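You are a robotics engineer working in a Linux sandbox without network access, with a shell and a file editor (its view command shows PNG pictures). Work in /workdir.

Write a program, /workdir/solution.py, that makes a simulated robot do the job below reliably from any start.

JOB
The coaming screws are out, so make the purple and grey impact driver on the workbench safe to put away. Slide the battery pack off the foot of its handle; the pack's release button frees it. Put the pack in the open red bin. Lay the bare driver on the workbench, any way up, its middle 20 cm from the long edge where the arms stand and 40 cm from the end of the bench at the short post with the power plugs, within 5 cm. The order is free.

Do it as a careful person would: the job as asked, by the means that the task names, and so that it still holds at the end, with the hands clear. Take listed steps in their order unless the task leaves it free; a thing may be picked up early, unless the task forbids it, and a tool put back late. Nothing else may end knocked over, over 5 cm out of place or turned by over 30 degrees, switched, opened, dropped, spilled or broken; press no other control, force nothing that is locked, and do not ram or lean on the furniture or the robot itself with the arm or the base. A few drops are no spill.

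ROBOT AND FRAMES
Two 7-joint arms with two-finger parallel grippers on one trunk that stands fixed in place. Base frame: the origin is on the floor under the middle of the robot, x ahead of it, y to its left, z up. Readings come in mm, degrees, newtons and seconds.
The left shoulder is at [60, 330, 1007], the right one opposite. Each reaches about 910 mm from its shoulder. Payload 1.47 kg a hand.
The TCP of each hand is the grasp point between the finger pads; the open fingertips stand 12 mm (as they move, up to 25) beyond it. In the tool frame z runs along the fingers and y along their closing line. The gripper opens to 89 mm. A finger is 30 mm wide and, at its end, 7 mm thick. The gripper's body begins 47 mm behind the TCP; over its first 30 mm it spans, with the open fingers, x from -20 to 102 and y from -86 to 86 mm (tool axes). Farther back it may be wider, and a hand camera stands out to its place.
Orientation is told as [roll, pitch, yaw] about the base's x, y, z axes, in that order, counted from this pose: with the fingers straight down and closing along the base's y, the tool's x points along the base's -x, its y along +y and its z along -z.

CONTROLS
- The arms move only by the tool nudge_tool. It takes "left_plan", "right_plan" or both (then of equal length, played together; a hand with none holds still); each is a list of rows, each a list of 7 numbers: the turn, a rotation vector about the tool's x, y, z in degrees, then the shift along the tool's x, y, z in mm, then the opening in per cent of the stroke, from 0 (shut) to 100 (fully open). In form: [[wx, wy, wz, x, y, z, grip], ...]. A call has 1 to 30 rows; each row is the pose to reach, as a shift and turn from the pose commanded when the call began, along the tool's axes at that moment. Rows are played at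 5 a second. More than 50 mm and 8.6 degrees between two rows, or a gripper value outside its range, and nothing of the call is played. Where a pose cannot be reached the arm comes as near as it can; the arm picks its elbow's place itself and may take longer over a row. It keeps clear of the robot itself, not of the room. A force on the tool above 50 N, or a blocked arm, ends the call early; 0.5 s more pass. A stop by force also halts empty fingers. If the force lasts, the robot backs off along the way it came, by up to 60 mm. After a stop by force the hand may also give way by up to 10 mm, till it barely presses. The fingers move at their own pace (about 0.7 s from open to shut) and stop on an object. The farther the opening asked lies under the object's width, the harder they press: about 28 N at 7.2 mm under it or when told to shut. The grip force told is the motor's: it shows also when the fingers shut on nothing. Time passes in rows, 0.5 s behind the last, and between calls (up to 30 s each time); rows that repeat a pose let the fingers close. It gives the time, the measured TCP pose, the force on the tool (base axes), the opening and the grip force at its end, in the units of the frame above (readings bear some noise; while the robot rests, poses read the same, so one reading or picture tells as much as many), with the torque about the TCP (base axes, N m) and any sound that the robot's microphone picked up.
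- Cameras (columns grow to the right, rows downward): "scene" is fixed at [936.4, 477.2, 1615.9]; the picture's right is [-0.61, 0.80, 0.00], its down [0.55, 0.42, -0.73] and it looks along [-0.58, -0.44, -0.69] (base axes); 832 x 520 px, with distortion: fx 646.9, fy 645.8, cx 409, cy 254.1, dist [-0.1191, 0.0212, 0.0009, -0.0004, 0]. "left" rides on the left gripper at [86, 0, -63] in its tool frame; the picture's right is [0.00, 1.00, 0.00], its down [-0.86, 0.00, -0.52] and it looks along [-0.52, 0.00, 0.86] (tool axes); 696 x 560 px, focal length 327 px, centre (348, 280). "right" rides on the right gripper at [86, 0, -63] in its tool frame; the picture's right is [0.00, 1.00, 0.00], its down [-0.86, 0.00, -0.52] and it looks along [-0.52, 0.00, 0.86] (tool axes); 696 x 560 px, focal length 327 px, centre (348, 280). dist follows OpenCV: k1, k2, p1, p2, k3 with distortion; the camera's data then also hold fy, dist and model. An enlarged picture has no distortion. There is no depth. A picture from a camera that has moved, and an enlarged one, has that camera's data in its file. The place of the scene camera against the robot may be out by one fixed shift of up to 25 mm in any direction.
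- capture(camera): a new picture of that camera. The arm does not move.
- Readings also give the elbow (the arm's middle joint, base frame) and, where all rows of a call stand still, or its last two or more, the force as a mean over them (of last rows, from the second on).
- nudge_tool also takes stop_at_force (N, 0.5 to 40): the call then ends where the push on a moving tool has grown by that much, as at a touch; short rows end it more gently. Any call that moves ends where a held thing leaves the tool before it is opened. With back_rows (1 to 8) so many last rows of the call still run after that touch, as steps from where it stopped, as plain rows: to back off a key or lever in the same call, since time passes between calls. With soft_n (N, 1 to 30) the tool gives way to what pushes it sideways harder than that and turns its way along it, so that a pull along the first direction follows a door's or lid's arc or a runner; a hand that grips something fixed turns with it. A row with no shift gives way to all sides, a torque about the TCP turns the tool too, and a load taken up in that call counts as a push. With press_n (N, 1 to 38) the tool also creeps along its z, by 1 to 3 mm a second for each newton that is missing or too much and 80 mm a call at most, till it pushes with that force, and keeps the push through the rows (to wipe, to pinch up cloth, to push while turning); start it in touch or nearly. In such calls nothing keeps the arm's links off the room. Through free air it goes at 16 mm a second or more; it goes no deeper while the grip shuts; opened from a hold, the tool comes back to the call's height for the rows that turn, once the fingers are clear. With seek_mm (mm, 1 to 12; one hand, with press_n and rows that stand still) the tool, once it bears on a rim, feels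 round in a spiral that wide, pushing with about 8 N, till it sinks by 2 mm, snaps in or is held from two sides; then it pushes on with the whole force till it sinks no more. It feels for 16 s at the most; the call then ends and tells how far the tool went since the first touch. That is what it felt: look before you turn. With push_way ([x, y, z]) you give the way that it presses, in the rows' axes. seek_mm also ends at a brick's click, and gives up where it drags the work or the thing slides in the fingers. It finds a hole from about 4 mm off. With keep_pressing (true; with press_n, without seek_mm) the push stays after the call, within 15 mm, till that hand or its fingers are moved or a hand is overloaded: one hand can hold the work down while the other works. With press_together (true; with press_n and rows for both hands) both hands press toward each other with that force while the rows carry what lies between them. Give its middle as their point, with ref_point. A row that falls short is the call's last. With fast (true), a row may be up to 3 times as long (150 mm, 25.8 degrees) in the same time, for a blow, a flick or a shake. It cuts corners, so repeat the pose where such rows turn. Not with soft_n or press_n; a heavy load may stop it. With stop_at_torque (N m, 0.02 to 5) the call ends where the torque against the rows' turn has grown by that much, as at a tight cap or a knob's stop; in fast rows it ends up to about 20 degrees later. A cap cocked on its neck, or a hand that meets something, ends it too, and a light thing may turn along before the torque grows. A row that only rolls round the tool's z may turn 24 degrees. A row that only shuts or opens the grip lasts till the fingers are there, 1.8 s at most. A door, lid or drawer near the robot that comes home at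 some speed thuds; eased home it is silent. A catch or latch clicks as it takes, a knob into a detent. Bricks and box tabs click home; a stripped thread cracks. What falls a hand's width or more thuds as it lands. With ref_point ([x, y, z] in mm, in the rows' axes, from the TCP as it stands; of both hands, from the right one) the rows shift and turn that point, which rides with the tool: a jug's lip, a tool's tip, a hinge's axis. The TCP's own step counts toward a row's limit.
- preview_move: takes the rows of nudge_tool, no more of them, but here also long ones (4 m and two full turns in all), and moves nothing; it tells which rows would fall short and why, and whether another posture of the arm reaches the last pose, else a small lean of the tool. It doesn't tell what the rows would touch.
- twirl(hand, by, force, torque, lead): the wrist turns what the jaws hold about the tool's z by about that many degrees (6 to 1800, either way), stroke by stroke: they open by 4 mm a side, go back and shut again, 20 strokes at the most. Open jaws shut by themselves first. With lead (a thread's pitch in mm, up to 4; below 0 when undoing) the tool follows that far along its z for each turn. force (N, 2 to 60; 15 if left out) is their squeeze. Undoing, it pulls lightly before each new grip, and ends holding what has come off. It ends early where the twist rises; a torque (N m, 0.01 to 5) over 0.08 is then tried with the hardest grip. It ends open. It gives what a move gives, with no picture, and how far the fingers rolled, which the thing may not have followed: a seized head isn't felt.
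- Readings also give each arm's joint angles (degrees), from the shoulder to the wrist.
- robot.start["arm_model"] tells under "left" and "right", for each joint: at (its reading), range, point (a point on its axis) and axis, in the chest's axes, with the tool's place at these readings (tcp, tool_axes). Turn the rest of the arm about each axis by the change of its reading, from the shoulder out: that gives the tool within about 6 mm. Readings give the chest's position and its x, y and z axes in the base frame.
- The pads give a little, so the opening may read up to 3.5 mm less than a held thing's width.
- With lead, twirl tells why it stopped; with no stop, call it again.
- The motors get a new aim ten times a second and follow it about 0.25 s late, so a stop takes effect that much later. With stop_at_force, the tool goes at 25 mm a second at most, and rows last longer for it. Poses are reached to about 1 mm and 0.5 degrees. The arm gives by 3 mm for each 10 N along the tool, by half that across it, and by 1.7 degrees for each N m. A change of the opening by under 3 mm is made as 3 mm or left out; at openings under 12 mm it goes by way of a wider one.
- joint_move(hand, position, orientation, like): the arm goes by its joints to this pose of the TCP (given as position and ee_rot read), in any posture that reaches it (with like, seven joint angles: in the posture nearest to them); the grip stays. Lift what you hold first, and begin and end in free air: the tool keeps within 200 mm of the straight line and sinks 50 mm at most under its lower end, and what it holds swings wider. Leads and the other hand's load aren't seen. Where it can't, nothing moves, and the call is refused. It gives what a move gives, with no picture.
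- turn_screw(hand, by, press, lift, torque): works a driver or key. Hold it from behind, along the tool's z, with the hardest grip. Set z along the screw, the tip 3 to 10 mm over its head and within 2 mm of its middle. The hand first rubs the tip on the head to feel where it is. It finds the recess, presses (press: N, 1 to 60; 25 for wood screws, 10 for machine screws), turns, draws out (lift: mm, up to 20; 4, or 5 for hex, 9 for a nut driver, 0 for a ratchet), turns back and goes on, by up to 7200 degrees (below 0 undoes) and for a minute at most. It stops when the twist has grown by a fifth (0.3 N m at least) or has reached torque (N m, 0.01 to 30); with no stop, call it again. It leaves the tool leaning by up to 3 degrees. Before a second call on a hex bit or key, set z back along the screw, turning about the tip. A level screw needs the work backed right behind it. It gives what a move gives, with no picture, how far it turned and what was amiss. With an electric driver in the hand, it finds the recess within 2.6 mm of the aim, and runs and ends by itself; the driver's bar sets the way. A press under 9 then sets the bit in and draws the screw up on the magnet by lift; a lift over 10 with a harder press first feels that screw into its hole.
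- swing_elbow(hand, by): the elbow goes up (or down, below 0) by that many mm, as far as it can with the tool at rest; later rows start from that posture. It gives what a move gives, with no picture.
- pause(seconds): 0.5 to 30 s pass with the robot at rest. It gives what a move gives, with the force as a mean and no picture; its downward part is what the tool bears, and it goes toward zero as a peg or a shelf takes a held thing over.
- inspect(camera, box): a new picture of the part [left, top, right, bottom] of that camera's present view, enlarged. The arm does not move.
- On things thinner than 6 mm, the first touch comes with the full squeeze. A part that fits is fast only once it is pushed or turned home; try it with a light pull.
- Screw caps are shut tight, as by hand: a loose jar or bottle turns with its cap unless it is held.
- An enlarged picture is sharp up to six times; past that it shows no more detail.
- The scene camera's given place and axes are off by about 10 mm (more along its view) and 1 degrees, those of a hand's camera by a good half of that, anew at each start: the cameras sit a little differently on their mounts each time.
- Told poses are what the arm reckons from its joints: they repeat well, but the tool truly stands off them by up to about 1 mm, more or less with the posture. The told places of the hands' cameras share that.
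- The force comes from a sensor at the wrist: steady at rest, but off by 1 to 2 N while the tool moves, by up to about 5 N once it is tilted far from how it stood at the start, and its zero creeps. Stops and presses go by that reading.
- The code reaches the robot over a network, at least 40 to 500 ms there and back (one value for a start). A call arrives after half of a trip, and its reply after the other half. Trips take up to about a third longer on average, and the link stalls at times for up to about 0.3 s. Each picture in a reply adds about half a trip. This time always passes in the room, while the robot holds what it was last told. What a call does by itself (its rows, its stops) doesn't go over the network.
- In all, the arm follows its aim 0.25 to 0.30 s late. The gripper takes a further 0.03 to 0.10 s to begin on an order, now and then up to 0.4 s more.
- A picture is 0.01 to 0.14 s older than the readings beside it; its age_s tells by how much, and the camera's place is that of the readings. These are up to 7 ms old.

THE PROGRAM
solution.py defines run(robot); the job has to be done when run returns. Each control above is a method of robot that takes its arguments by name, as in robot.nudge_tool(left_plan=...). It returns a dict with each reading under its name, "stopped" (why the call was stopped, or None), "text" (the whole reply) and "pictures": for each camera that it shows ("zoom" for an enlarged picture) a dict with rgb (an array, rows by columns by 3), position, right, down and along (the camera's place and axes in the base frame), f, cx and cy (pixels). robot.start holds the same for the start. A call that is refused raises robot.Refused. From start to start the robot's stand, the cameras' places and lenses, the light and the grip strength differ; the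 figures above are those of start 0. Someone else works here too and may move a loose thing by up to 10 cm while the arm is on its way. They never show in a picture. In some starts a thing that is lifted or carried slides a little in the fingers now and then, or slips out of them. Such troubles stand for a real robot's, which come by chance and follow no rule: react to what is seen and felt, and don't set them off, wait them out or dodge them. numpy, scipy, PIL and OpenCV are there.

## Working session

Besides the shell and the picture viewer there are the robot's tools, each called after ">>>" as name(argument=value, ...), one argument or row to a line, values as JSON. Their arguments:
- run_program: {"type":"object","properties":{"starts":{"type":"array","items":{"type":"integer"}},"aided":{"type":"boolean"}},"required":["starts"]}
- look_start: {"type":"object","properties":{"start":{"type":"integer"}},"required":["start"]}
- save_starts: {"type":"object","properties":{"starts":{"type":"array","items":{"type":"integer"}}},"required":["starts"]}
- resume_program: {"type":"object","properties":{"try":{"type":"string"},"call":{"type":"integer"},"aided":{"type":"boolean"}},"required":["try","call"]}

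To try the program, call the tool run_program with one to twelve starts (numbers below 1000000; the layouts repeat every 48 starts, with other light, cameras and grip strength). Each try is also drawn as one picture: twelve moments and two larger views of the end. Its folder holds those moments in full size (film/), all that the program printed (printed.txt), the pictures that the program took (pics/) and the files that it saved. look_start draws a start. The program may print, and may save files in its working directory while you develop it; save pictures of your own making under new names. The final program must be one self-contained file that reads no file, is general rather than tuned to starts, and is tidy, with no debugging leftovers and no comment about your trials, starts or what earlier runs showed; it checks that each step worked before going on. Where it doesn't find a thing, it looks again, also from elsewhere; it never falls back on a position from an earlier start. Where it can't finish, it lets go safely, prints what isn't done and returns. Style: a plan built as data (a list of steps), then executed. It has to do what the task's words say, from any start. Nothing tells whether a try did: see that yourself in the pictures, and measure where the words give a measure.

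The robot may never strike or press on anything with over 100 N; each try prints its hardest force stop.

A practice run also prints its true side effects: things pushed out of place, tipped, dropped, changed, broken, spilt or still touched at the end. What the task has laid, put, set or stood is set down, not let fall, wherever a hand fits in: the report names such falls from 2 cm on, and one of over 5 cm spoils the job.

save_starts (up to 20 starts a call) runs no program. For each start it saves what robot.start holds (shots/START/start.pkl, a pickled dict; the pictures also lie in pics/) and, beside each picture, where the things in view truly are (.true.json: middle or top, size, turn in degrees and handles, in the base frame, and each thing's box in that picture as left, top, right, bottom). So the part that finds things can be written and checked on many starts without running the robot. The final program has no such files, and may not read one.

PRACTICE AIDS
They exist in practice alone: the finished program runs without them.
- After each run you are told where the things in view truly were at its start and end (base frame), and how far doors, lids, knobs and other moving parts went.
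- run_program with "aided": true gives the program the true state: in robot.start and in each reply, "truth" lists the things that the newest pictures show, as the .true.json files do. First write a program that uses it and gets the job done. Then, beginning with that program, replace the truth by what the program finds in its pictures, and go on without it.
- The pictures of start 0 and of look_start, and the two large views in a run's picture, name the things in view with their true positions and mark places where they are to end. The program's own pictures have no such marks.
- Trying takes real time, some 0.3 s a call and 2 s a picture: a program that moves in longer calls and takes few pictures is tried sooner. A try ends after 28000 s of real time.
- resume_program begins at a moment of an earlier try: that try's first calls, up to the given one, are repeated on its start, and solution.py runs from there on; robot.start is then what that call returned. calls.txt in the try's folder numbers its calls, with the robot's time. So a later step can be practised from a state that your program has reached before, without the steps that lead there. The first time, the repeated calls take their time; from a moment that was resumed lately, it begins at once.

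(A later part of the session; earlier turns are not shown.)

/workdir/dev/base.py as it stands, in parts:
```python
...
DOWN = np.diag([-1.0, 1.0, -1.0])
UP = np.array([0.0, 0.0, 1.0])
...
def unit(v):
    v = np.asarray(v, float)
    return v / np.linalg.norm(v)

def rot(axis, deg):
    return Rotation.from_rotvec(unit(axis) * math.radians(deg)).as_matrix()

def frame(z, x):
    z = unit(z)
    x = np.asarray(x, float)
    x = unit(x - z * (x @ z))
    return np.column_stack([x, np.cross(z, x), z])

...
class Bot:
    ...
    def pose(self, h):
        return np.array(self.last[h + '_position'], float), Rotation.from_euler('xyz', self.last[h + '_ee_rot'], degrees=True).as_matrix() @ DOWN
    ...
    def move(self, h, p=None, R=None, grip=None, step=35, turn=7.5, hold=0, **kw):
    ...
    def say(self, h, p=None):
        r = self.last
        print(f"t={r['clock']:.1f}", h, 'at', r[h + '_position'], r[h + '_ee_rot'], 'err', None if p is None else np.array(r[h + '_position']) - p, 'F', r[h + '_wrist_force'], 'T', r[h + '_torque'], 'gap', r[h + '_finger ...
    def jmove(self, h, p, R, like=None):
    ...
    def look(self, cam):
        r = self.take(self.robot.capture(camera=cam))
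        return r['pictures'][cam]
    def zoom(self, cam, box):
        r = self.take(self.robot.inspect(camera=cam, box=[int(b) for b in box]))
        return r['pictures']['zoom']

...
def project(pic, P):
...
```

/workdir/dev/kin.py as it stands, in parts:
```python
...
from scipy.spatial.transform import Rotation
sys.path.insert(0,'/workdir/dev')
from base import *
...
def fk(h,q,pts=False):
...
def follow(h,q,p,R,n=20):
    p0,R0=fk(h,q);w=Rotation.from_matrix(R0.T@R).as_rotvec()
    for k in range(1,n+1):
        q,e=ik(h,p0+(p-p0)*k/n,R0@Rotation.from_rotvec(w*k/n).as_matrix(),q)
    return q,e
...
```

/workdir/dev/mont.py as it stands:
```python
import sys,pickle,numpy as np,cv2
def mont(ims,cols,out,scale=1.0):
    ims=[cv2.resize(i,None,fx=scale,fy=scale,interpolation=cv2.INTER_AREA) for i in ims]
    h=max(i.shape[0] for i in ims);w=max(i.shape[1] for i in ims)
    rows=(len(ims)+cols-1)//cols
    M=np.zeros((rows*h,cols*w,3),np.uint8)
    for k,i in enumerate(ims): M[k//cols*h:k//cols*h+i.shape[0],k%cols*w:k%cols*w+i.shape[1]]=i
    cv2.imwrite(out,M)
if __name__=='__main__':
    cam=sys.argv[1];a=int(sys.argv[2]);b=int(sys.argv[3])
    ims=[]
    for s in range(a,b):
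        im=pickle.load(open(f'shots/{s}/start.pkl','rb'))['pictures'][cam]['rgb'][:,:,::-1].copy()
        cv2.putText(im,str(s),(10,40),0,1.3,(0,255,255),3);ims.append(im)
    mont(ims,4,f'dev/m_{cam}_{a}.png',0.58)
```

```bash
cd /workdir; python3 - <<'E'
import re
s=open('dev/base.py').read()
s=s.replace("""r[h + '_position'], r[h + '_ee_rot'], 'err', None if p is None else np.array(r[h + '_position']) - p, 'F', r[h + '_wrist_force'], 'T', r[h + '_torque'], 'gap', r[h + '_finger_gap'], r[h + '_grip_force'], 'q', r[h + '_joint angles'], 'stop:', r['stopped'],""","""r[h + '_position'], '' if p is None or np.linalg.norm(np.array(r[h + '_position']) - p) < 2 else ('err', np.array(r[h + '_position']) - p), 'F', r[h + '_wrist_force'], 'T', r[h + '_torque'], 'gap', r[h + '_finger_gap'], r[h + '_grip_force'], (r['stopped'] or '')[:60],""")
open('dev/base.py','w').write(s)
import sys; sys.path.insert(0,'dev')
from kin import *
u = np.array([math.cos(math.radians(94)), math.sin(math.radians(94)), 0]); v = np.cross(UP, u)
for dy in (0,40,80):
  for a,c in ((0.35,.25),(0.15,.2),(0,.2),(0.15,0.1)):
    RL = frame(-UP + a * u + c * v, -v)
    print(dy,a,c,follow('left',[46.2, 22.4, -24.3, 114.3, 61.5, 47.6, -19.9],np.array([550,-135+dy,860.]),RL))
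E
cat > dev/e3.py <<'E'
def tr(b, cam='right'):
    b.look(cam)
    print('    ', [(t['centre'], t.get('yaw'), t.get('tilt'), t.get('now')) for t in (b.truth.get(n) for n in ('impact driver', 'battery pack', 'impact driver pack release button')) if t])
def run(robot):
    b = Bot(robot); b.grip = dict(left=0, right=0)
    P = np.array([541, 16, 838.]); u = np.array([math.cos(math.radians(94)), math.sin(math.radians(94)), 0]); v = np.cross(UP, u)
    b.move('left', b.pose('left')[0] + 100 * UP + [30, 50, 0])
    g = b.pose('right')[0]
    b.move('right', g + [0, 0, 10]); b.move('right', g + [0, 70, 10], step=10);  b.move('right', g + [0, 70, -1], step=10)
    RL = frame(-UP + 0.2 * u + 0.15 * v, -v)
    tip = 25 * RL[:, 2]
    B = P - 57 * u - 10 * v
    b.move('left', B - 25 * u - tip + 100 * UP, RL)
    b.move('left', B - 25 * u - tip, RL, step=15, hold=2, stop_at_force=5); tr(b, 'left')
    b.move('left', B + 5 * u - tip, RL, step=2, stop_at_force=3); tr(b, 'left')
    for k in range(3):
        r = b.move('left', b.pose('left')[0] + 15 * u, RL, step=1.5, stop_at_force=10); b.say('right'); tr(b, 'left')
        if r['stopped']: break
E
cat dev/base.py dev/e3.py > solution.py
```

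```text
0 0.35 0.25 (array([ 45.13,  68.2 ,  -2.74,  27.22,  -0.08, 101.86,  49.79]), np.float64(42.43568671055927))
0 0.15 0.2 (array([ 42.18,  73.  ,   2.65,  17.87,  -0.06, 100.92,  48.11]), np.float64(14.554434365531709))
0 0 0.2 (array([ 49.49,  64.23, -26.7 ,  37.24,  31.  ,  90.9 ,  37.11]), np.float64(0.012107399614761719))
0 0.15 0.1 (array([44.79, 70.22, -3.68, 22.91,  1.88, 96.37, 47.72]), np.float64(2.7979745209866023))
40 0.35 0.25 (array([ 42.92,  72.64,  -3.8 ,  18.7 ,  -0.  , 108.36,  47.26]), np.float64(24.25387589577597))
40 0.15 0.2 (array([ 49.41,  64.8 , -28.76,  35.94,  26.02,  97.09,  37.72]), np.float64(0.019590846649727316))
40 0 0.2 (array([ 53.08,  53.95, -28.92,  57.37,  30.03,  83.47,  30.81]), np.float64(0.034312593777829935))
40 0.15 0.1 (array([ 56.55,  57.15, -31.9 ,  52.35,  23.48,  86.04,  36.05]), np.float64(0.004027671748888998))
80 0.35 0.25 (array([ 40.94,  72.96,  -6.37,  17.91,   1.27, 111.1 ,  44.33]), np.float64(6.6592367400473185))
80 0.15 0.2 (array([ 53.64,  54.38, -31.29,  56.94,  24.5 ,  88.61,  31.85]), np.float64(0.03641244049738325))
80 0 0.2 (array([ 54.26,  47.69, -30.5 ,  69.12,  29.02,  79.26,  26.31]), np.float64(0.010992606238723411))
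80 0.15 0.1 (array([ 58.91,  49.89, -33.69,  66.63,  22.17,  80.04,  31.86]), np.float64(0.015641040014677206))
```

>>> resume_program(
  try="runs/007_start11",
  call=35,
  aided=true,
)

```text
start 11: the program ran to its end; ended at 71 s after 15 calls; force stops 0; side effects: driver is still touched; battery is still touched; picture: runs/009_start11/film.png
truly, at the start (base frame, mm): impact driver middle [546.0, 17.0, 832.0], turned 44.0 degrees; battery pack middle [620.0, -53.0, 838.0], turned 44.0 degrees; parts bin middle [470.0, 300.0, 862.0], turned 180.0 degrees; staging bench top top [546.0, 30.0, 800.0], turned 90.0 degrees; impact driver direction switch middle [525.0, 34.0, 835.0], slid to -4.0 (shut -4.0, open 4.0); impact driver trigger middle [550.0, 39.0, 832.0], slid to -0.0 (shut 0.0, open 8.0); impact driver chuck middle [546.0, 100.0, 829.0], turned to -0.0 degrees (shut 0.0, open 360.0); impact driver pack release button middle [659.0, -11.0, 838.0], slid to -0.0 (shut 0.0, open 4.0)
truly, at the end (base frame, mm): impact driver middle [431.0, 16.0, 834.0], turned 103.0 degrees; battery pack middle [529.0, 45.0, 842.0], turned 104.0 degrees; parts bin middle [470.0, 300.0, 862.0], turned 180.0 degrees; staging bench top top [546.0, 30.0, 800.0], turned 90.0 degrees; impact driver trigger middle [415.0, 31.0, 831.0], slid to -0.0 (shut 0.0, open 8.0); impact driver direction switch middle [405.0, 7.0, 836.0], slid to -3.9 (shut -4.0, open 4.0); impact driver pack release button middle [512.0, 100.0, 837.0], slid to -0.0 (shut 0.0, open 4.0); impact driver chuck middle [360.0, 59.0, 825.0], turned to -0.0 degrees (shut 0.0, open 360.0); long screwdriver middle [845.0, 69.0, 813.0], turned -92.0 degrees; forward toe rail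 middle [788.0, -302.0, 819.0], turned 90.0 degrees; rubber mallet middle [895.0, -340.0, 825.0], turned 93.0 degrees; aft toe rail middle [788.0, 343.0, 819.0], turned 90.0 degrees
truly, parts that move: impact driver direction switch slides from -4 (shut) to 4 (open) mm: -4 at the start, -4 to -3.9 on the way, -3.9 at the end; impact driver trigger slides from 0 (shut) to 8 (open) mm: -0 at the start, -0 to -0 on the way, -0 at the end; impact driver chuck turns from 0 (shut) to 360 (open) degrees: -0 at the start, -0 to -0 on the way, -0 at the end; impact driver pack release button slides from 0 (shut) to 4 (open) mm: -0 at the start, -0 to -0 on the way, -0 at the end
t=47.0 left at [567.4, 88.4, 958.1]  F [-0.3, 0.3, 0.4] T [0.0, -0.04, 0.02] gap 0.0 22.9  
t=47.9 right at [469.2, -81.7, 844.6]  F [0.6, 0.8, -12.5] T [-0.3, 0.01, -0.02] gap 44.8 27.8  
t=50.1 right at [470.9, -11.2, 845.6]  F [0.7, 0.9, -11.6] T [-0.28, 0.04, -0.01] gap 44.8 27.1  
t=51.1 right at [471.3, -11.0, 835.6]  F [0.8, 1.2, -10.9] T [-0.25, 0.01, -0.01] gap 44.8 27.8  
t=53.4 left at [561.2, -61.5, 961.8] ('err', array([ 0.54,  8.19, -0.45])) F [-0.1, 0.1, 0.1] T [-0.03, -0.02, 0.0] gap 0.0 22.4  
t=58.7 left at [560.3, -69.7, 864.0]  F [-0.1, -0.4, -0.3] T [0.05, -0.01, -0.01] gap 0.0 22.6 stopped in row 9 (left hand): the arm was blocked (arm near  
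     [([441.0, 3.0, 832.0], 95.0, 87, None), ([542.0, 16.0, 838.0], 95.0, 87, None), ([534.0, 73.0, 838.0], None, None, -0.0)]
t=61.7 left at [559.3, -54.2, 863.7] ('err', array([  0.73, -14.44,   1.45])) F [-0.1, -0.9, 0.3] T [0.03, -0.01, 0.0] gap 0.0 22.2 stopped in row 11 (left hand): the force on the tool changed 
     [([440.0, 3.0, 833.0], 95.0, 87, None), ([541.0, 17.0, 838.0], 95.0, 87, None), ([534.0, 73.0, 838.0], None, None, -0.0)]
t=64.6 left at [557.4, -43.7, 865.0] ('err', array([-0.85, -4.46,  1.3 ])) F [1.4, -8.1, 0.9] T [-0.06, -0.03, 0.04] gap 0.0 22.2  
t=64.6 right at [468.3, -4.8, 836.7]  F [-0.6, 8.8, -11.1] T [-0.25, -0.01, 0.55] gap 44.8 27.2  
     [([437.0, 8.0, 833.0], 98.0, 86, None), ([537.0, 27.0, 839.0], 98.0, 86, None), ([534.0, 73.0, 838.0], None, None, -0.0)]
t=67.6 left at [555.5, -34.0, 867.3] ('err', array([-0.85, -5.26,  2.3 ])) F [3.3, -16.0, 1.6] T [-0.08, -0.01, 0.09] gap 0.0 22.6  
t=67.6 right at [466.0, 1.0, 838.1]  F [-1.7, 16.1, -11.7] T [-0.49, 0.21, 1.2] gap 44.8 28.0  
     [([434.0, 13.0, 833.0], 100.0, 86, None), ([533.0, 36.0, 840.0], 100.0, 86, None), ([534.0, 73.0, 838.0], None, None, -0.0)]
t=70.6 left at [554.6, -23.0, 869.8] ('err', array([ 0.15, -3.96,  2.5 ])) F [5.1, -21.6, 2.3] T [-0.1, -0.11, 0.08] gap 0.0 22.6  
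t=70.6 right at [463.3, 6.6, 839.0]  F [-3.9, 22.1, -11.0] T [-0.49, 0.32, 1.53] gap 46.4 28.2  
     [([431.0, 16.0, 834.0], 103.0, 85, None), ([529.0, 45.0, 842.0], 104.0, 85, None), ([534.0, 73.0, 838.0], None, None, -0.0)]
```

```bash
cd /workdir; cat > dev/e4.py <<'E'
def tr(b, cam='right'):
    b.look(cam)
    D, P = b.truth['impact driver'], b.truth['battery pack']; a = math.radians(D['yaw'])
    print('    slide', round((np.array(P['centre']) - D['centre']) @ [math.cos(a), math.sin(a), 0] - 4.6, 1), [(t['centre'], t.get('yaw'), t.get('tilt'), t.get('now')) for t in (b.truth.get(n) for n in ('impact driver', 'battery pack', 'impact driver pack release button')) if t])
def run(robot):
    b = Bot(robot); b.grip = dict(left=0, right=0)
    u = np.array([0, 1., 0]); RL = b.pose('left')[1]; p = b.pose('left')[0]
    for k in range(3):
        r = b.move('left', b.pose('left')[0] - 10 * u, RL, step=2, hold=2); tr(b, 'left')
        if r['left_wrist_force'][1] > 18: break
    b.move('left', p + 25 * u, RL, step=5); b.move('left', p + 25 * u + 150 * UP, RL)
    c = robot.start['pictures'].get('scene') or b.look('scene')
    T = np.array([560, 200, 1020.]); a = unit(T - c['position'])
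    z = unit(np.cross(a, np.cross(-UP, a)))
    R = frame(z, a)
    b.move('left', T, R, grip=100, hold=3)
    uv = project(c, T - 20 * z); b.zoom('scene', [uv[0] - 140, uv[1] - 88, uv[0] + 140, uv[1] + 88])
    b.move('left', T, R, grip=84, hold=3); b.zoom('scene', [uv[0] - 140, uv[1] - 88, uv[0] + 140, uv[1] + 88])
    b.move('left', T, R, grip=0, hold=3); b.zoom('scene', [uv[0] - 140, uv[1] - 88, uv[0] + 140, uv[1] + 88])
    b.move('left', T, R @ rot(UP, 80), grip=84, hold=3); b.zoom('scene', [uv[0] - 140, uv[1] - 88, uv[0] + 140, uv[1] + 88])
E
cat dev/base.py dev/e4.py > solution.py
```

```text
(no output)
```

>>> resume_program(
  try="runs/007_start11",
  call=32,
  aided=true,
)

```text
start 11: the program ran to its end; ended at 63 s after 15 calls; force stops 0; side effects: driver is still touched; picture: runs/010_start11/film.png
truly, at the start (base frame, mm): impact driver middle [546.0, 17.0, 832.0], turned 44.0 degrees; battery pack middle [620.0, -53.0, 838.0], turned 44.0 degrees; parts bin middle [470.0, 300.0, 862.0], turned 180.0 degrees; staging bench top top [546.0, 30.0, 800.0], turned 90.0 degrees; impact driver direction switch middle [525.0, 34.0, 835.0], slid to -4.0 (shut -4.0, open 4.0); impact driver trigger middle [550.0, 39.0, 832.0], slid to -0.0 (shut 0.0, open 8.0); impact driver chuck middle [546.0, 100.0, 829.0], turned to -0.0 degrees (shut 0.0, open 360.0); impact driver pack release button middle [659.0, -11.0, 838.0], slid to -0.0 (shut 0.0, open 4.0)
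truly, at the end (base frame, mm): impact driver middle [440.0, -67.0, 832.0], turned 94.0 degrees; battery pack middle [542.0, -54.0, 838.0], turned 95.0 degrees; parts bin middle [470.0, 300.0, 862.0], turned 180.0 degrees; staging bench top top [546.0, 30.0, 800.0], turned 90.0 degrees; impact driver trigger middle [426.0, -50.0, 832.0], slid to -0.0 (shut 0.0, open 8.0); impact driver direction switch middle [413.0, -72.0, 835.0], slid to -3.9 (shut -4.0, open 4.0); impact driver pack release button middle [533.0, 2.0, 838.0], slid to -0.0 (shut 0.0, open 4.0); impact driver chuck middle [376.0, -14.0, 829.0], turned to 0.0 degrees (shut 0.0, open 360.0); aft toe rail middle [788.0, 343.0, 819.0], turned 90.0 degrees; long screwdriver middle [845.0, 69.0, 813.0], turned -92.0 degrees; forward toe rail middle [788.0, -302.0, 819.0], turned 90.0 degrees; battery charger middle [660.0, -485.0, 824.0], turned 90.0 degrees
truly, parts that move: impact driver direction switch slides from -4 (shut) to 4 (open) mm: -4 at the start, -4 to -3.9 on the way, -3.9 at the end; impact driver trigger slides from 0 (shut) to 8 (open) mm: -0 at the start, -0 to -0 on the way, -0 at the end; impact driver chuck turns from 0 (shut) to 360 (open) degrees: -0 at the start, -0 to -0 on the way, 0 at the end; impact driver pack release button slides from 0 (shut) to 4 (open) mm: -0 at the start, -0 to 4 on the way, -0 at the end
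t=45.2 left at [541.4, 13.3, 858.8] ('err', array([1.6, 5.2, 0.1])) F [1.0, 13.5, 0.8] T [-0.03, -0.04, 0.07] gap 0.0 22.4  
    slide -1.0 [([441.0, -73.0, 832.0], 93.0, 87, None), ([543.0, -64.0, 838.0], 92.0, 87, None), ([537.0, -11.0, 838.0], None, None, 4.0)]
t=47.3 left at [543.9, 8.0, 858.7] ('err', array([ 2.5,  4.7, -0.1])) F [1.6, 18.7, 2.2] T [0.11, -0.07, 0.12] gap 0.0 22.1  
    slide 0.6 [([442.0, -76.0, 832.0], 91.0, 87, None), ([544.0, -69.0, 838.0], 91.0, 87, None), ([540.0, -16.0, 838.0], None, None, 4.0)]
t=49.8 left at [533.5, 28.7, 858.5] ('err', array([ -6.3, -14.4,  -0.2])) F [-0.6, 0.6, 0.3] T [-0.04, -0.08, 0.06] gap 0.0 22.6  
t=51.4 left at [539.3, 43.7, 1007.2]  F [-0.4, 0.5, 0.2] T [-0.03, -0.06, 0.05] gap 0.0 22.4  
t=56.3 left at [560.5, 199.6, 1021.0]  F [0.5, -0.4, -0.6] T [0.09, 0.05, 0.06] gap 88.9 0.1  
t=57.8 left at [560.4, 199.9, 1020.0]  F [0.5, -0.3, -0.8] T [0.1, 0.03, 0.05] gap 74.9 0.1  
t=59.3 left at [559.7, 200.5, 1019.6]  F [0.5, -0.2, -0.7] T [0.07, 0.04, 0.04] gap 0.0 21.7  
t=62.9 left at [559.9, 199.6, 1019.9]  F [0.8, -0.4, -0.8] T [0.1, 0.07, 0.07] gap 74.1 0.0
```

```bash
cd /workdir; cat > dev/show.py <<'E'
import sys; sys.path.insert(0,'/workdir/dev')
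from mont import *
import glob
cols=int(sys.argv[1]);sc=float(sys.argv[2])
fs=[f for a in sys.argv[3:] for f in sorted(glob.glob(a))]
ims=[np.uint8(255*(cv2.imread(f)/255.)**0.75) for f in fs]
for i,f in zip(ims,fs): cv2.putText(i,f.split('/')[-1][:-4],(5,25),0,.8,(0,255,255),2)
mont(ims,cols,'/workdir/dev/m.png',sc)
E
python3 dev/show.py 2 0.9 'runs/010_start11/pics/*zoom.png'
```

```text
(no output)
```

View /workdir/dev/m.png

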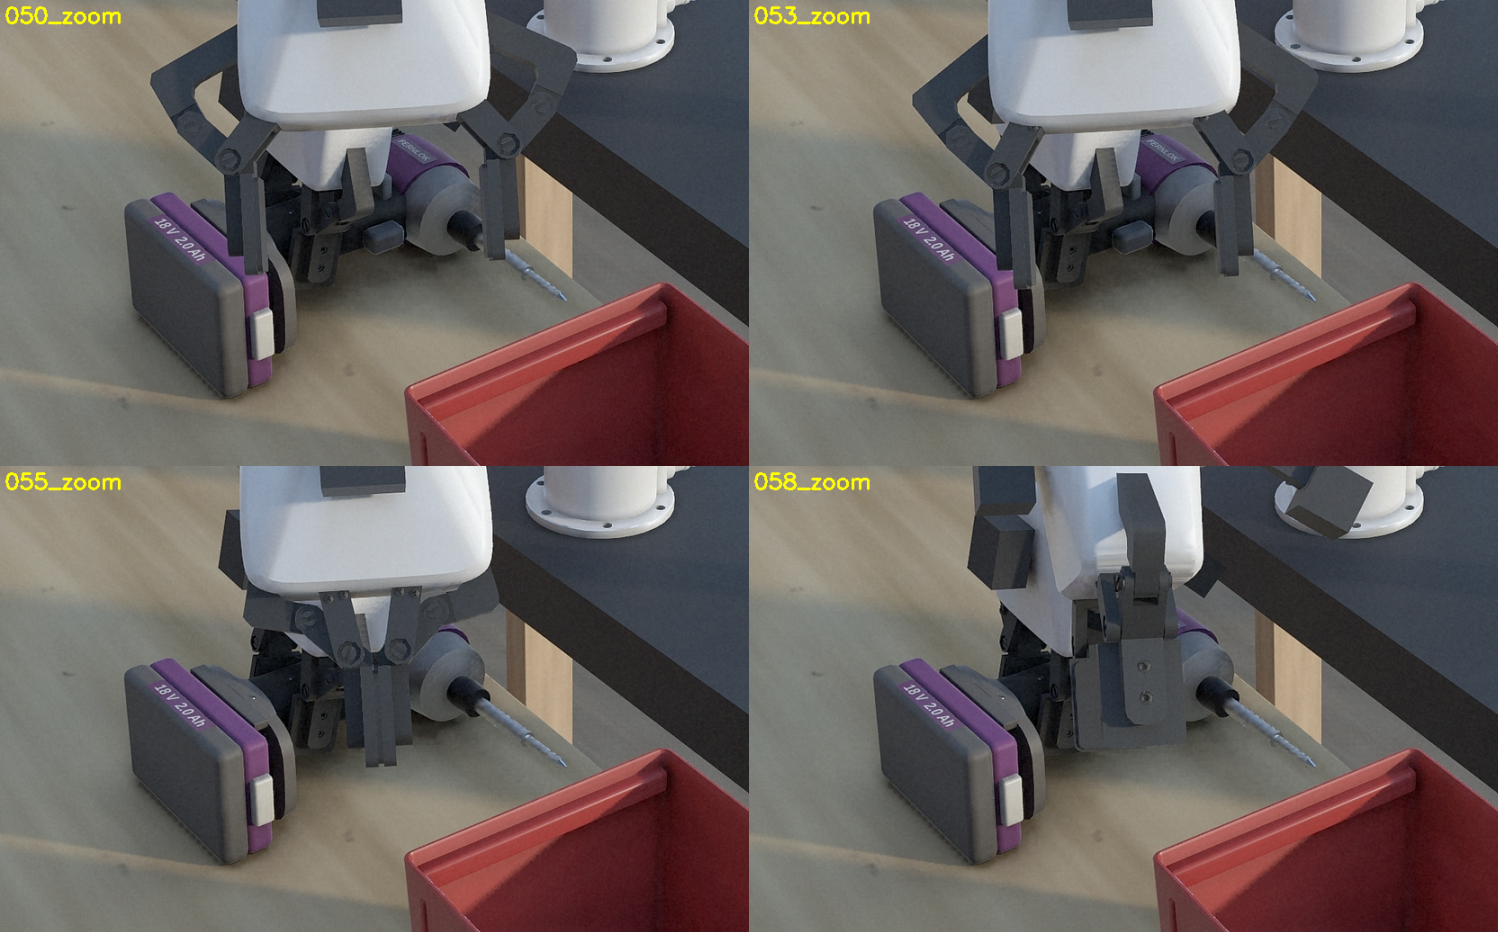

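```bash
cd /workdir; cat > dev/e5.py <<'E'
def tr(b, cam='left'):
    b.look(cam)
    D, P = b.truth['impact driver'], b.truth['battery pack']; a = math.radians(D['yaw'])
    print('    slide', round((np.array(P['centre']) - D['centre']) @ [math.cos(a), math.sin(a), 0] - 4.6, 1), P['centre'], P['yaw'], P['tilt'], b.truth['impact driver pack release button']['now'])
    a = math.radians(P['yaw']); u = np.array([math.cos(a), math.sin(a), 0])
    return np.array(P['centre']), u, np.cross(UP, u)
def run(robot):
    b = Bot(robot); b.grip = dict(left=100, right=0)
    b.move('right', grip=75, hold=4)
    p, R = b.pose('right'); b.move('right', p - 130 * R[:, 2], step=20)
    P, u, v = tr(b, 'right')
    t = math.radians(30); s, c = math.sin(t), math.cos(t)
    RR = frame(-UP * c + u * s, v); RL = frame(-UP * c - u * s, -v)
    eR = (25 * s + 7 * c) * u + (7 * s - 25 * c) * UP
    eL = -(25 * s + 7 * c) * u + (7 * s - 25 * c) * UP
    A = P - 57 * u + 0 * v
    b.move('right', A - 15 * u - eR + 100 * UP, RR, grip=0)
    b.move('right', A - 15 * u - eR, RR, step=20)
    b.move('right', A - 0.5 * u - eR, RR, step=4)
    B = P + 61.5 * u + 17 * v
    b.move('left', [500, 100, 1100], rot(UP, 120) @ DOWN, grip=0)
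    b.move('left', B + 15 * u - eL + 120 * UP, RL)
    b.move('left', B + 15 * u - eL, RL, step=20, hold=2)
    b.move('left', B - 10 * u - eL, RL, step=3, hold=2); b.say('right'); tr(b)
    piv = eL - 7.5 * v
    for k in range(12):
        p, R = b.pose('left')
        F = np.array(b.last['left_wrist_force']) @ u
        Q = rot(UP, 3.5)
        b.move('left', p + piv - Q @ piv - u * np.clip((25 - F) * 0.3, -3, 3), Q @ R, turn=1.2, hold=2); piv = Q @ piv
        tr(b)
    b.zoom('left', [248, 220, 448, 400])
    b.move('left', b.pose('left')[0] + 30 * u, step=4, hold=2); tr(b)
    b.zoom('left', [248, 220, 448, 400])
E
cat dev/base.py dev/e5.py > solution.py
```

```text
(no output)
```

>>> resume_program(
  try="runs/007_start11",
  call=10,
  aided=true,
)

```text
start 11: the program ran to its end; ended at 63 s after 39 calls; force stops 0; side effects: driver is still touched; battery is still touched; picture: runs/011_start11/film.png
truly, at the start (base frame, mm): impact driver middle [546.0, 17.0, 832.0], turned 44.0 degrees; battery pack middle [620.0, -53.0, 838.0], turned 44.0 degrees; parts bin middle [470.0, 300.0, 862.0], turned 180.0 degrees; staging bench top top [546.0, 30.0, 800.0], turned 90.0 degrees; impact driver direction switch middle [525.0, 34.0, 835.0], slid to -4.0 (shut -4.0, open 4.0); impact driver trigger middle [550.0, 39.0, 832.0], slid to -0.0 (shut 0.0, open 8.0); impact driver chuck middle [546.0, 100.0, 829.0], turned to -0.0 degrees (shut 0.0, open 360.0); impact driver pack release button middle [659.0, -11.0, 838.0], slid to -0.0 (shut 0.0, open 4.0)
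truly, at the end (base frame, mm): impact driver middle [445.0, -72.0, 832.0], turned 97.0 degrees; battery pack middle [546.0, -55.0, 838.0], turned 96.0 degrees; parts bin middle [470.0, 300.0, 862.0], turned 180.0 degrees; staging bench top top [546.0, 30.0, 800.0], turned 90.0 degrees; impact driver pack release button middle [537.0, 1.0, 838.0], slid to -0.0 (shut 0.0, open 4.0); impact driver trigger middle [430.0, -56.0, 831.0], slid to -0.0 (shut 0.0, open 8.0); impact driver direction switch middle [419.0, -78.0, 835.0], slid to -3.9 (shut -4.0, open 4.0); impact driver chuck middle [379.0, -21.0, 829.0], turned to 0.0 degrees (shut 0.0, open 360.0); forward toe rail middle [788.0, -302.0, 819.0], turned 90.0 degrees; long screwdriver middle [845.0, 69.0, 813.0], turned -92.0 degrees; rubber mallet middle [895.0, -340.0, 825.0], turned 93.0 degrees; battery charger middle [660.0, -485.0, 824.0], turned 90.0 degrees; wooden wedge middle [670.0, 390.0, 809.0], turned -180.0 degrees; aft toe rail middle [788.0, 343.0, 819.0], turned 90.0 degrees; wooden wedge middle [670.0, 436.0, 809.0], turned -180.0 degrees
truly, parts that move: impact driver direction switch slides from -4 (shut) to 4 (open) mm: -4 at the start, -4 to -3.9 on the way, -3.9 at the end; impact driver trigger slides from 0 (shut) to 8 (open) mm: -0 at the start, -0 to -0 on the way, -0 at the end; impact driver chuck turns from 0 (shut) to 360 (open) degrees: -0 at the start, -0 to -0 on the way, 0 at the end; impact driver pack release button slides from 0 (shut) to 4 (open) mm: -0 at the start, -0 to 3.7 on the way, -0 at the end
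0.1, 0.2, -0.3] T [-0.02, -0.02, 0.0] gap 0.0 19.9  
t=34.5 left at [515.0, 40.5, 975.1]  F [-0.7, 0.3, 0.4] T [0.0, -0.09, 0.06] gap 0.0 19.2  
t=36.7 left at [515.0, 40.3, 856.9]  F [-0.4, 0.9, 0.4] T [-0.08, -0.05, 0.02] gap 0.0 19.5  
t=39.5 left at [518.9, 19.0, 855.9] ('err', array([ 0.94,  3.69, -0.25])) F [-2.3, 6.3, 1.8] T [-0.05, -0.07, 0.05] gap 0.0 19.1  ['heard: click']
t=39.5 right at [548.3, -130.7, 856.5]  F [-1.3, -6.5, 1.5] T [0.34, -0.12, -0.08] gap 0.0 22.9  ['heard: click']
    slide 1.3 [542.0, -55.0, 838.0] 95.0 87 3.5
t=41.3 left at [519.2, 16.9, 856.2]  F [-2.4, 8.8, 2.1] T [-0.07, -0.06, 0.07] gap 0.0 19.6  
    slide 0.3 [543.0, -56.0, 838.0] 94.0 87 3.7
t=43.0 left at [518.3, 16.0, 856.0] ('err', array([-0.13,  2.74, -0.2 ])) F [-2.8, 11.3, 2.6] T [-0.03, 0.02, 0.04] gap 0.0 18.9  
    slide -0.7 [543.0, -57.0, 838.0] 94.0 87 3.6
t=44.7 left at [518.5, 14.3, 856.0] ('err', array([0.93, 2.  , 0.  ])) F [-2.7, 13.9, 3.0] T [0.04, -0.02, 0.12] gap 0.0 19.3  
    slide 1.1 [544.0, -58.0, 838.0] 94.0 87 3.3
t=46.4 left at [518.7, 12.2, 855.6]  F [-3.1, 16.5, 3.7] T [-0.02, -0.01, 0.12] gap 0.0 19.3  
    slide 0.0 [545.0, -59.0, 838.0] 93.0 87 3.0
t=48.1 left at [518.7, 10.2, 855.6]  F [-3.4, 18.9, 4.0] T [0.0, -0.04, 0.16] gap 0.0 19.3  
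    slide 0.8 [546.0, -61.0, 838.0] 93.0 87 2.7
t=49.8 left at [517.3, 8.2, 855.7]  F [-2.2, 18.8, 2.9] T [0.03, -0.03, 0.06] gap 0.0 18.8  
    slide 1.9 [546.0, -61.0, 838.0] 93.0 87 0.7
t=51.5 left at [516.7, 6.9, 855.6]  F [-3.2, 20.9, 4.3] T [0.08, 0.05, 0.06] gap 0.0 19.2  
    slide 0.0 [547.0, -62.0, 838.0] 93.0 87 -0.0
t=53.3 left at [516.2, 5.4, 855.6]  F [-4.6, 22.7, 4.7] T [0.06, 0.05, 0.01] gap 0.0 19.3  
    slide 0.0 [548.0, -63.0, 838.0] 93.0 87 -0.0
t=55.0 left at [515.5, 4.7, 855.5]  F [-5.1, 23.2, 5.2] T [0.06, 0.01, 0.02] gap 0.0 19.4  
    slide 0.0 [548.0, -64.0, 838.0] 93.0 87 -0.0
t=56.7 left at [514.5, 3.3, 855.4]  F [-4.9, 23.0, 5.7] T [0.14, 0.02, 0.05] gap 0.0 19.5  
    slide 0.1 [548.0, -65.0, 838.0] 93.0 87 -0.0
t=58.4 left at [514.2, 1.9, 855.4]  F [-6.3, 24.9, 6.2] T [0.14, 0.11, -0.03] gap 0.0 19.3  
    slide 1.0 [549.0, -65.0, 838.0] 93.0 87 -0.0
t=60.1 left at [512.8, 1.1, 855.3]  F [-7.2, 24.6, 6.5] T [0.1, 0.07, -0.02] gap 0.0 19.0  
    slide 0.0 [549.0, -66.0, 838.0] 93.0 87 -0.0
t=63.0 left at [509.3, 14.0, 856.2] ('err', array([ -0.89, -16.99,   0.9 ])) F [0.3, 0.6, 0.6] T [0.02, 0.07, -0.03] gap 0.0 19.3  
    slide -0.0 [546.0, -55.0, 838.0] 96.0 87 -0.0
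```

```bash
cd /workdir; ls runs/011_start11/pics | grep png | tr '\n' ' '; cat runs/011_start11/calls.txt | tr '\n' ';'; python3 - <<'E'
import sys,glob; sys.path.insert(0,'dev')
from mont import *
fs=sorted(glob.glob('runs/011_start11/pics/*left.png'))
ims=[cv2.resize(cv2.imread(f)[250:480,220:480],None,fx=2,fy=2,interpolation=cv2.INTER_CUBIC) for f in fs[-14:][::3]]
ims+=[cv2.resize(cv2.imread(f),(520,460)) for f in sorted(glob.glob('runs/011_start11/pics/*zoom.png'))[:1]]
ims=[np.uint8(255*(i/255.)**0.6) for i in ims]
mont(ims,3,'dev/m.png')
E
```

```text
013_right.png 017_right.png 028_left.png 030_left.png 032_left.png 035_left.png 037_left.png 039_left.png 042_left.png 044_left.png 046_left.png 049_left.png 051_left.png 053_left.png 056_left.png 057_zoom.png 059_left.png 060_zoom.png 1 2.8 s nudge_tool;2 4.8 s nudge_tool;3 7.1 s nudge_tool;4 7.1 s capture;5 10.6 s nudge_tool;6 10.6 s capture;7 14.1 s nudge_tool;8 14.2 s capture;9 16.6 s nudge_tool;10 16.7 s capture;11 20.0 s nudge_tool;12 22.0 s nudge_tool;13 22.0 s capture;14 24.9 s nudge_tool;15 26.7 s nudge_tool;16 28.1 s nudge_tool;17 31.9 s nudge_tool;18 34.5 s nudge_tool;19 36.7 s nudge_tool;20 39.5 s nudge_tool;21 39.6 s capture;22 41.3 s nudge_tool;23 41.3 s capture;24 43.0 s nudge_tool;25 43.1 s capture;26 44.7 s nudge_tool;27 44.8 s capture;28 46.4 s nudge_tool;29 46.5 s capture;30 48.1 s nudge_tool;31 48.2 s capture;32 49.8 s nudge_tool;33 49.9 s capture;34 51.5 s nudge_tool;35 51.6 s capture;36 53.3 s nudge_tool;37 53.3 s capture;38 55.0 s nudge_tool;39 55.1 s capture;40 56.7 s nudge_tool;41 56.8 s capture;42 58.4 s nudge_tool;43 58.5 s capture;44 60.1 s nudge_tool;45 60.2 s capture;46 60.3 s inspect;47 63.0 s nudge_tool;48 63.0 s capture;49 63.1 s inspect;
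```

View /workdir/dev/m.png

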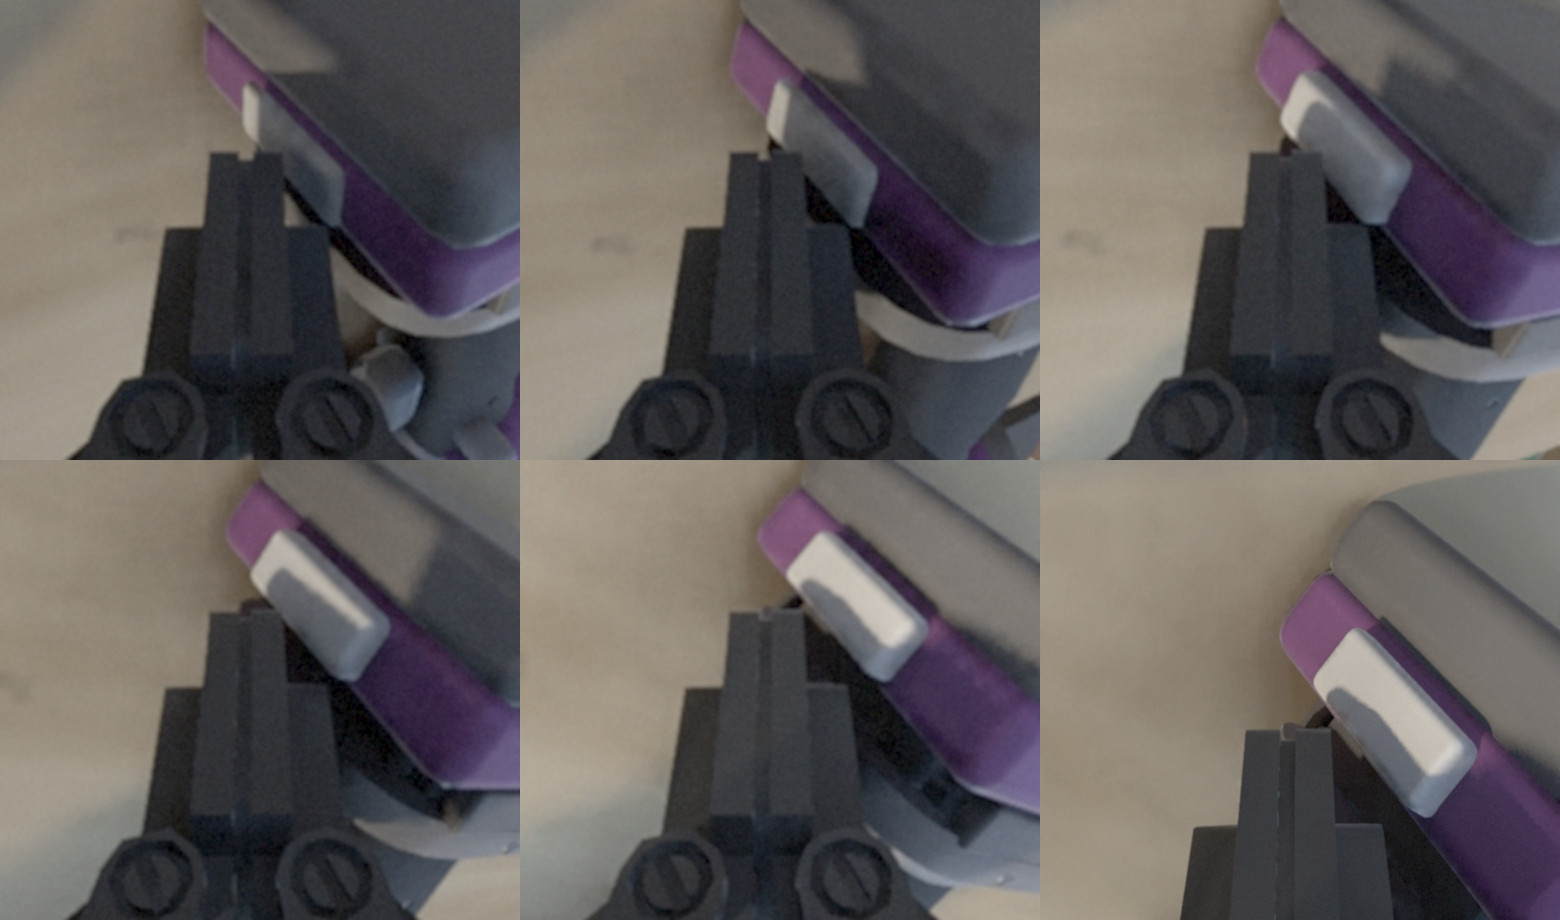

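```bash
cd /workdir; python3 - <<'E'
s=open('dev/e5.py').read()
s=s.replace("""    b.move('right', grip=75, hold=4)
    p, R = b.pose('right'); b.move('right', p - 130 * R[:, 2], step=20)
""","    b.grip['right'] = 75\n")
s=s.replace("t = math.radians(30)","t = math.radians(52)").replace("7 * c","6 * c").replace("7 * s","6 * s").replace("17 * v","14 * v").replace("eL - 7.5 * v","eL - 4.5 * v")
s=s.replace("B - 10 * u - eL","B - 16 * u - eL").replace("(25 - F) * 0.3, -3, 3","(30 - F) * 0.6, -5, 5").replace("A - 0.5 * u - eR","A + 1 * u - eR").replace("b.pose('left')[0] + 30 * u","b.pose('left')[0] + 50 * u")
open('dev/e5.py','w').write(s)
E
cat dev/base.py dev/e5.py > solution.py
```

```text
(no output)
```

>>> resume_program(
  try="runs/011_start11",
  call=12,
  aided=true,
)

```text
start 11: the program ran to its end; ended at 65 s after 37 calls; force stops 0; side effects: none; picture: runs/012_start11/film.png
truly, at the start (base frame, mm): impact driver middle [546.0, 17.0, 832.0], turned 44.0 degrees; battery pack middle [620.0, -53.0, 838.0], turned 44.0 degrees; parts bin middle [470.0, 300.0, 862.0], turned 180.0 degrees; staging bench top top [546.0, 30.0, 800.0], turned 90.0 degrees; impact driver direction switch middle [525.0, 34.0, 835.0], slid to -4.0 (shut -4.0, open 4.0); impact driver trigger middle [550.0, 39.0, 832.0], slid to -0.0 (shut 0.0, open 8.0); impact driver chuck middle [546.0, 100.0, 829.0], turned to -0.0 degrees (shut 0.0, open 360.0); impact driver pack release button middle [659.0, -11.0, 838.0], slid to -0.0 (shut 0.0, open 4.0)
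truly, at the end (base frame, mm): impact driver middle [447.0, -94.0, 832.0], turned 72.0 degrees; battery pack middle [546.0, -121.0, 838.0], turned 72.0 degrees; parts bin middle [469.0, 308.0, 862.0], turned -179.0 degrees; staging bench top top [546.0, 30.0, 800.0], turned 90.0 degrees; impact driver pack release button middle [560.0, -66.0, 838.0], slid to -0.0 (shut 0.0, open 4.0); impact driver trigger middle [441.0, -73.0, 832.0], slid to -0.0 (shut 0.0, open 8.0); impact driver chuck middle [409.0, -20.0, 829.0], turned to 0.0 degrees (shut 0.0, open 360.0); forward toe rail middle [788.0, -302.0, 819.0], turned 90.0 degrees; long screwdriver middle [845.0, 69.0, 813.0], turned -92.0 degrees; rubber mallet middle [895.0, -340.0, 825.0], turned 93.0 degrees; battery charger middle [660.0, -485.0, 824.0], turned 90.0 degrees; wooden wedge middle [670.0, 390.0, 809.0], turned -180.0 degrees; aft toe rail middle [788.0, 343.0, 819.0], turned 90.0 degrees
truly, parts that move: impact driver direction switch slides from -4 (shut) to 4 (open) mm: -4 at the start, -4 to -3.9 on the way, -3.9 at the end; impact driver trigger slides from 0 (shut) to 8 (open) mm: -0 at the start, -0 to -0 on the way, -0 at the end; impact driver chuck turns from 0 (shut) to 360 (open) degrees: -0 at the start, -0 to -0 on the way, 0 at the end; impact driver pack release button slides from 0 (shut) to 4 (open) mm: -0 at the start, -0 to 0.6 on the way, -0 at the end
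s blocked (forearm  
t=32.0 left at [500.3, 100.7, 1099.6]  F [-0.4, 0.6, 0.1] T [-0.07, -0.05, 0.01] gap 0.0 19.6  
t=34.9 left at [518.2, 44.7, 968.3]  F [-0.3, 0.8, 0.5] T [0.0, -0.02, 0.03] gap 0.0 19.2  
t=37.1 left at [519.2, 45.3, 851.5] ('err', array([0.85, 0.01, 2.84])) F [-0.4, -0.6, 8.3] T [1.23, 0.05, 0.06] gap 0.0 19.3  
t=40.3 left at [521.1, 16.7, 847.7] ('err', array([ 0.05,  2.29, -0.96])) F [1.0, 4.1, 0.2] T [0.02, -0.08, 0.15] gap 0.0 19.6  
t=40.3 right at [542.7, -118.1, 938.3]  F [-1.3, -4.6, 1.8] T [0.28, -0.17, -0.15] gap 0.0 22.7  
    slide -0.4 [543.0, -65.0, 838.0] 91.0 87 0.6
t=42.0 left at [519.2, 10.0, 846.9]  F [-0.2, 3.9, 1.4] T [0.04, -0.03, 0.07] gap 0.0 19.5  
    slide 1.2 [544.0, -70.0, 838.0] 89.0 87 0.4
t=43.7 left at [517.5, 3.2, 846.9]  F [-0.1, 0.6, 0.4] T [0.0, 0.0, 0.0] gap 0.0 19.2  
    slide -1.0 [545.0, -75.0, 838.0] 88.0 87 -0.0
t=45.4 left at [517.3, -0.6, 846.6]  F [0.6, 3.4, -0.8] T [0.03, 0.0, 0.02] gap 0.0 19.6  
    slide 1.7 [545.0, -75.0, 838.0] 88.0 87 -0.0
t=47.2 left at [517.0, -6.9, 847.2]  F [0.5, 3.2, 0.5] T [0.03, -0.03, 0.05] gap 0.0 19.9  
    slide 0.3 [546.0, -82.0, 838.0] 85.0 87 -0.0
t=48.9 left at [515.6, -12.9, 847.8]  F [0.1, 3.7, 2.0] T [-0.01, -0.02, 0.02] gap 0.0 19.4  
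    slide 0.9 [546.0, -88.0, 838.0] 84.0 87 -0.0
t=50.6 left at [513.9, -19.8, 847.4]  F [-2.3, 1.8, 0.5] T [-0.01, 0.0, -0.03] gap 0.0 19.7  
    slide 0.3 [546.0, -94.0, 838.0] 82.0 87 -0.0
t=52.3 left at [514.8, -24.0, 847.8] ('err', array([1.6 , 1.69, 0.4 ])) F [-0.3, 3.5, 1.1] T [-0.04, -0.02, 0.0] gap 0.0 19.7  
    slide 0.3 [547.0, -98.0, 838.0] 80.0 87 -0.0
t=54.0 left at [513.4, -29.7, 847.6]  F [-0.8, 3.7, 1.5] T [-0.02, -0.01, 0.0] gap 0.0 19.5  
    slide 0.7 [547.0, -102.0, 838.0] 79.0 87 -0.0
t=55.7 left at [512.6, -37.1, 847.5]  F [0.1, 2.7, 0.5] T [-0.01, 0.01, -0.01] gap 0.0 19.6  
    slide 1.4 [547.0, -108.0, 838.0] 77.0 87 -0.0
t=57.4 left at [511.3, -43.5, 847.8]  F [-0.2, 2.3, 0.5] T [-0.07, 0.0, -0.08] gap 0.0 20.2  
    slide -0.2 [546.0, -113.0, 838.0] 75.0 87 -0.0
t=59.2 left at [511.3, -48.6, 847.5]  F [-0.2, 3.6, 1.0] T [-0.05, 0.0, -0.03] gap 0.0 19.5  
    slide 1.4 [546.0, -116.0, 838.0] 74.0 87 -0.0
t=61.0 left at [510.5, -54.9, 846.9]  F [-0.6, 2.3, -0.2] T [-0.02, 0.01, -0.02] gap 0.0 19.5  
    slide 0.3 [546.0, -121.0, 838.0] 72.0 87 -0.0
t=64.8 left at [506.8, -6.2, 847.6]  F [0.0, 0.6, 0.0] T [-0.05, 0.0, -0.06] gap 0.0 19.1  
    slide 0.3 [546.0, -121.0, 838.0] 72.0 87 -0.0
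```

```bash
cd /workdir; head -5 runs/012_start11/printed.txt | cut -c1-200; python3 - <<'E'
import sys; sys.path.insert(0,'dev')
from kin import *
for h in ('left','right'):
    P,T,ax,pp=fk(h,[0,0,0,0,0,0,0],True); print(h,P,T.T,'\n',np.c_[ax,pp])
u=np.array([0,1.,0]);v=np.cross(UP,u)
q=[44.1, 7.3, -11.4, 136.9, -16.3, 23.8, -133.2]
for t in (30,40,52):
    s,c=np.sin(np.radians(t)),np.cos(np.radians(t))
    for sg in (1,-1):
        print(t,sg,follow('right',q,np.array([545,-130,850.]),frame(-UP*c+u*s,sg*v)))
E
```

```text
    slide 0.5 [541.0, -53.0, 838.0] 95.0 87 -0.0
t=25.4 right at [538.7, -128.9, 950.3] ('err', array([-10.61,  19.13,   1.64])) F [-1.2, -5.0, 2.0] T [0.3, -0.14, -0.13] gap 0.0 22.1 stopped in row 8 (right hand): the arm was blocked (forearm  
t=26.4 right at [538.8, -129.8, 942.1] ('err', array([-10.51,  18.23,  93.44])) F [-1.2, -4.7, 1.8] T [0.29, -0.15, -0.14] gap 0.0 22.5 stopped in row 2 (right hand): the arm was blocked (forearm  
t=28.2 right at [542.7, -118.3, 938.2] ('err', array([-5.22, 13.79, 89.54])) F [-1.3, -4.7, 2.0] T [0.27, -0.16, -0.15] gap 0.0 22.7 stopped in row 3 (right hand): the arm was blocked (forearm  
t=32.0 left at [500.3, 100.7, 1099.6]  F [-0.4, 0.6, 0.1] T [-0.07, -0.05, 0.01] gap 0.0 19.6  
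left [ -40.89  330.05 1889.2 ] [[-1. -0.  0.]
 [ 0. -1.  0.]
 [ 0.  0.  1.]] 
 [[   0.      0.     -1.     59.9   330.   1006.9 ]
 [   0.      1.      0.     59.9   330.   1006.9 ]
 [  -0.      0.     -1.     59.94  329.94 1299.92]
 [   0.      1.     -0.    112.43  330.01 1299.88]
 [  -0.     -0.     -1.     34.94  330.03 1642.42]
 [  -0.      1.     -0.     34.94  330.03 1642.42]
 [  -0.     -0.     -1.    -40.96  330.   1739.4 ]]
right [ -41.15 -330.11 1889.1 ] [[-1. -0.  0.]
 [ 0. -1. -0.]
 [ 0. -0.  1.]] 
 [[   0.      0.      1.     59.9  -330.   1006.9 ]
 [  -0.      1.      0.     59.9  -330.   1006.9 ]
 [   0.      0.      1.     59.89 -329.94 1299.88]
 [  -0.      1.     -0.    112.44 -329.95 1299.91]
 [   0.      0.      1.     34.94 -329.98 1642.33]
 [   0.      1.      0.     34.94 -329.98 1642.33]
 [   0.     -0.      1.    -41.11 -330.04 1739.3 ]]
30 1 (array([ -43.57,   30.42,   60.38,  123.02,    5.7 ,   34.43, -173.  ]), np.float64(0.039764714712676286))
30 -1 (array([ -54.  ,  115.82,  109.07,  116.53,  -89.84,   92.03, -173.  ]), np.float64(448.67289573879515))
40 1 (array([ -54.86,   43.7 ,   69.58,  124.58,   -1.17,   31.92, -173.  ]), np.float64(0.043569629646966875))
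40 -1 (array([  29.14,  114.34, -136.54,   88.19,    1.3 ,  -93.  , -172.86]), np.float64(274.8532286290473))
52 1 (array([ -62.41,   60.79,   74.11,  125.06,   -9.87,   31.33, -173.  ]), np.float64(0.043114294991015545))
52 -1 (array([ -35.13,   65.24,   58.99,   82.65, -173.  ,  -49.7 , -173.  ]), np.float64(49.989045723977064))
```

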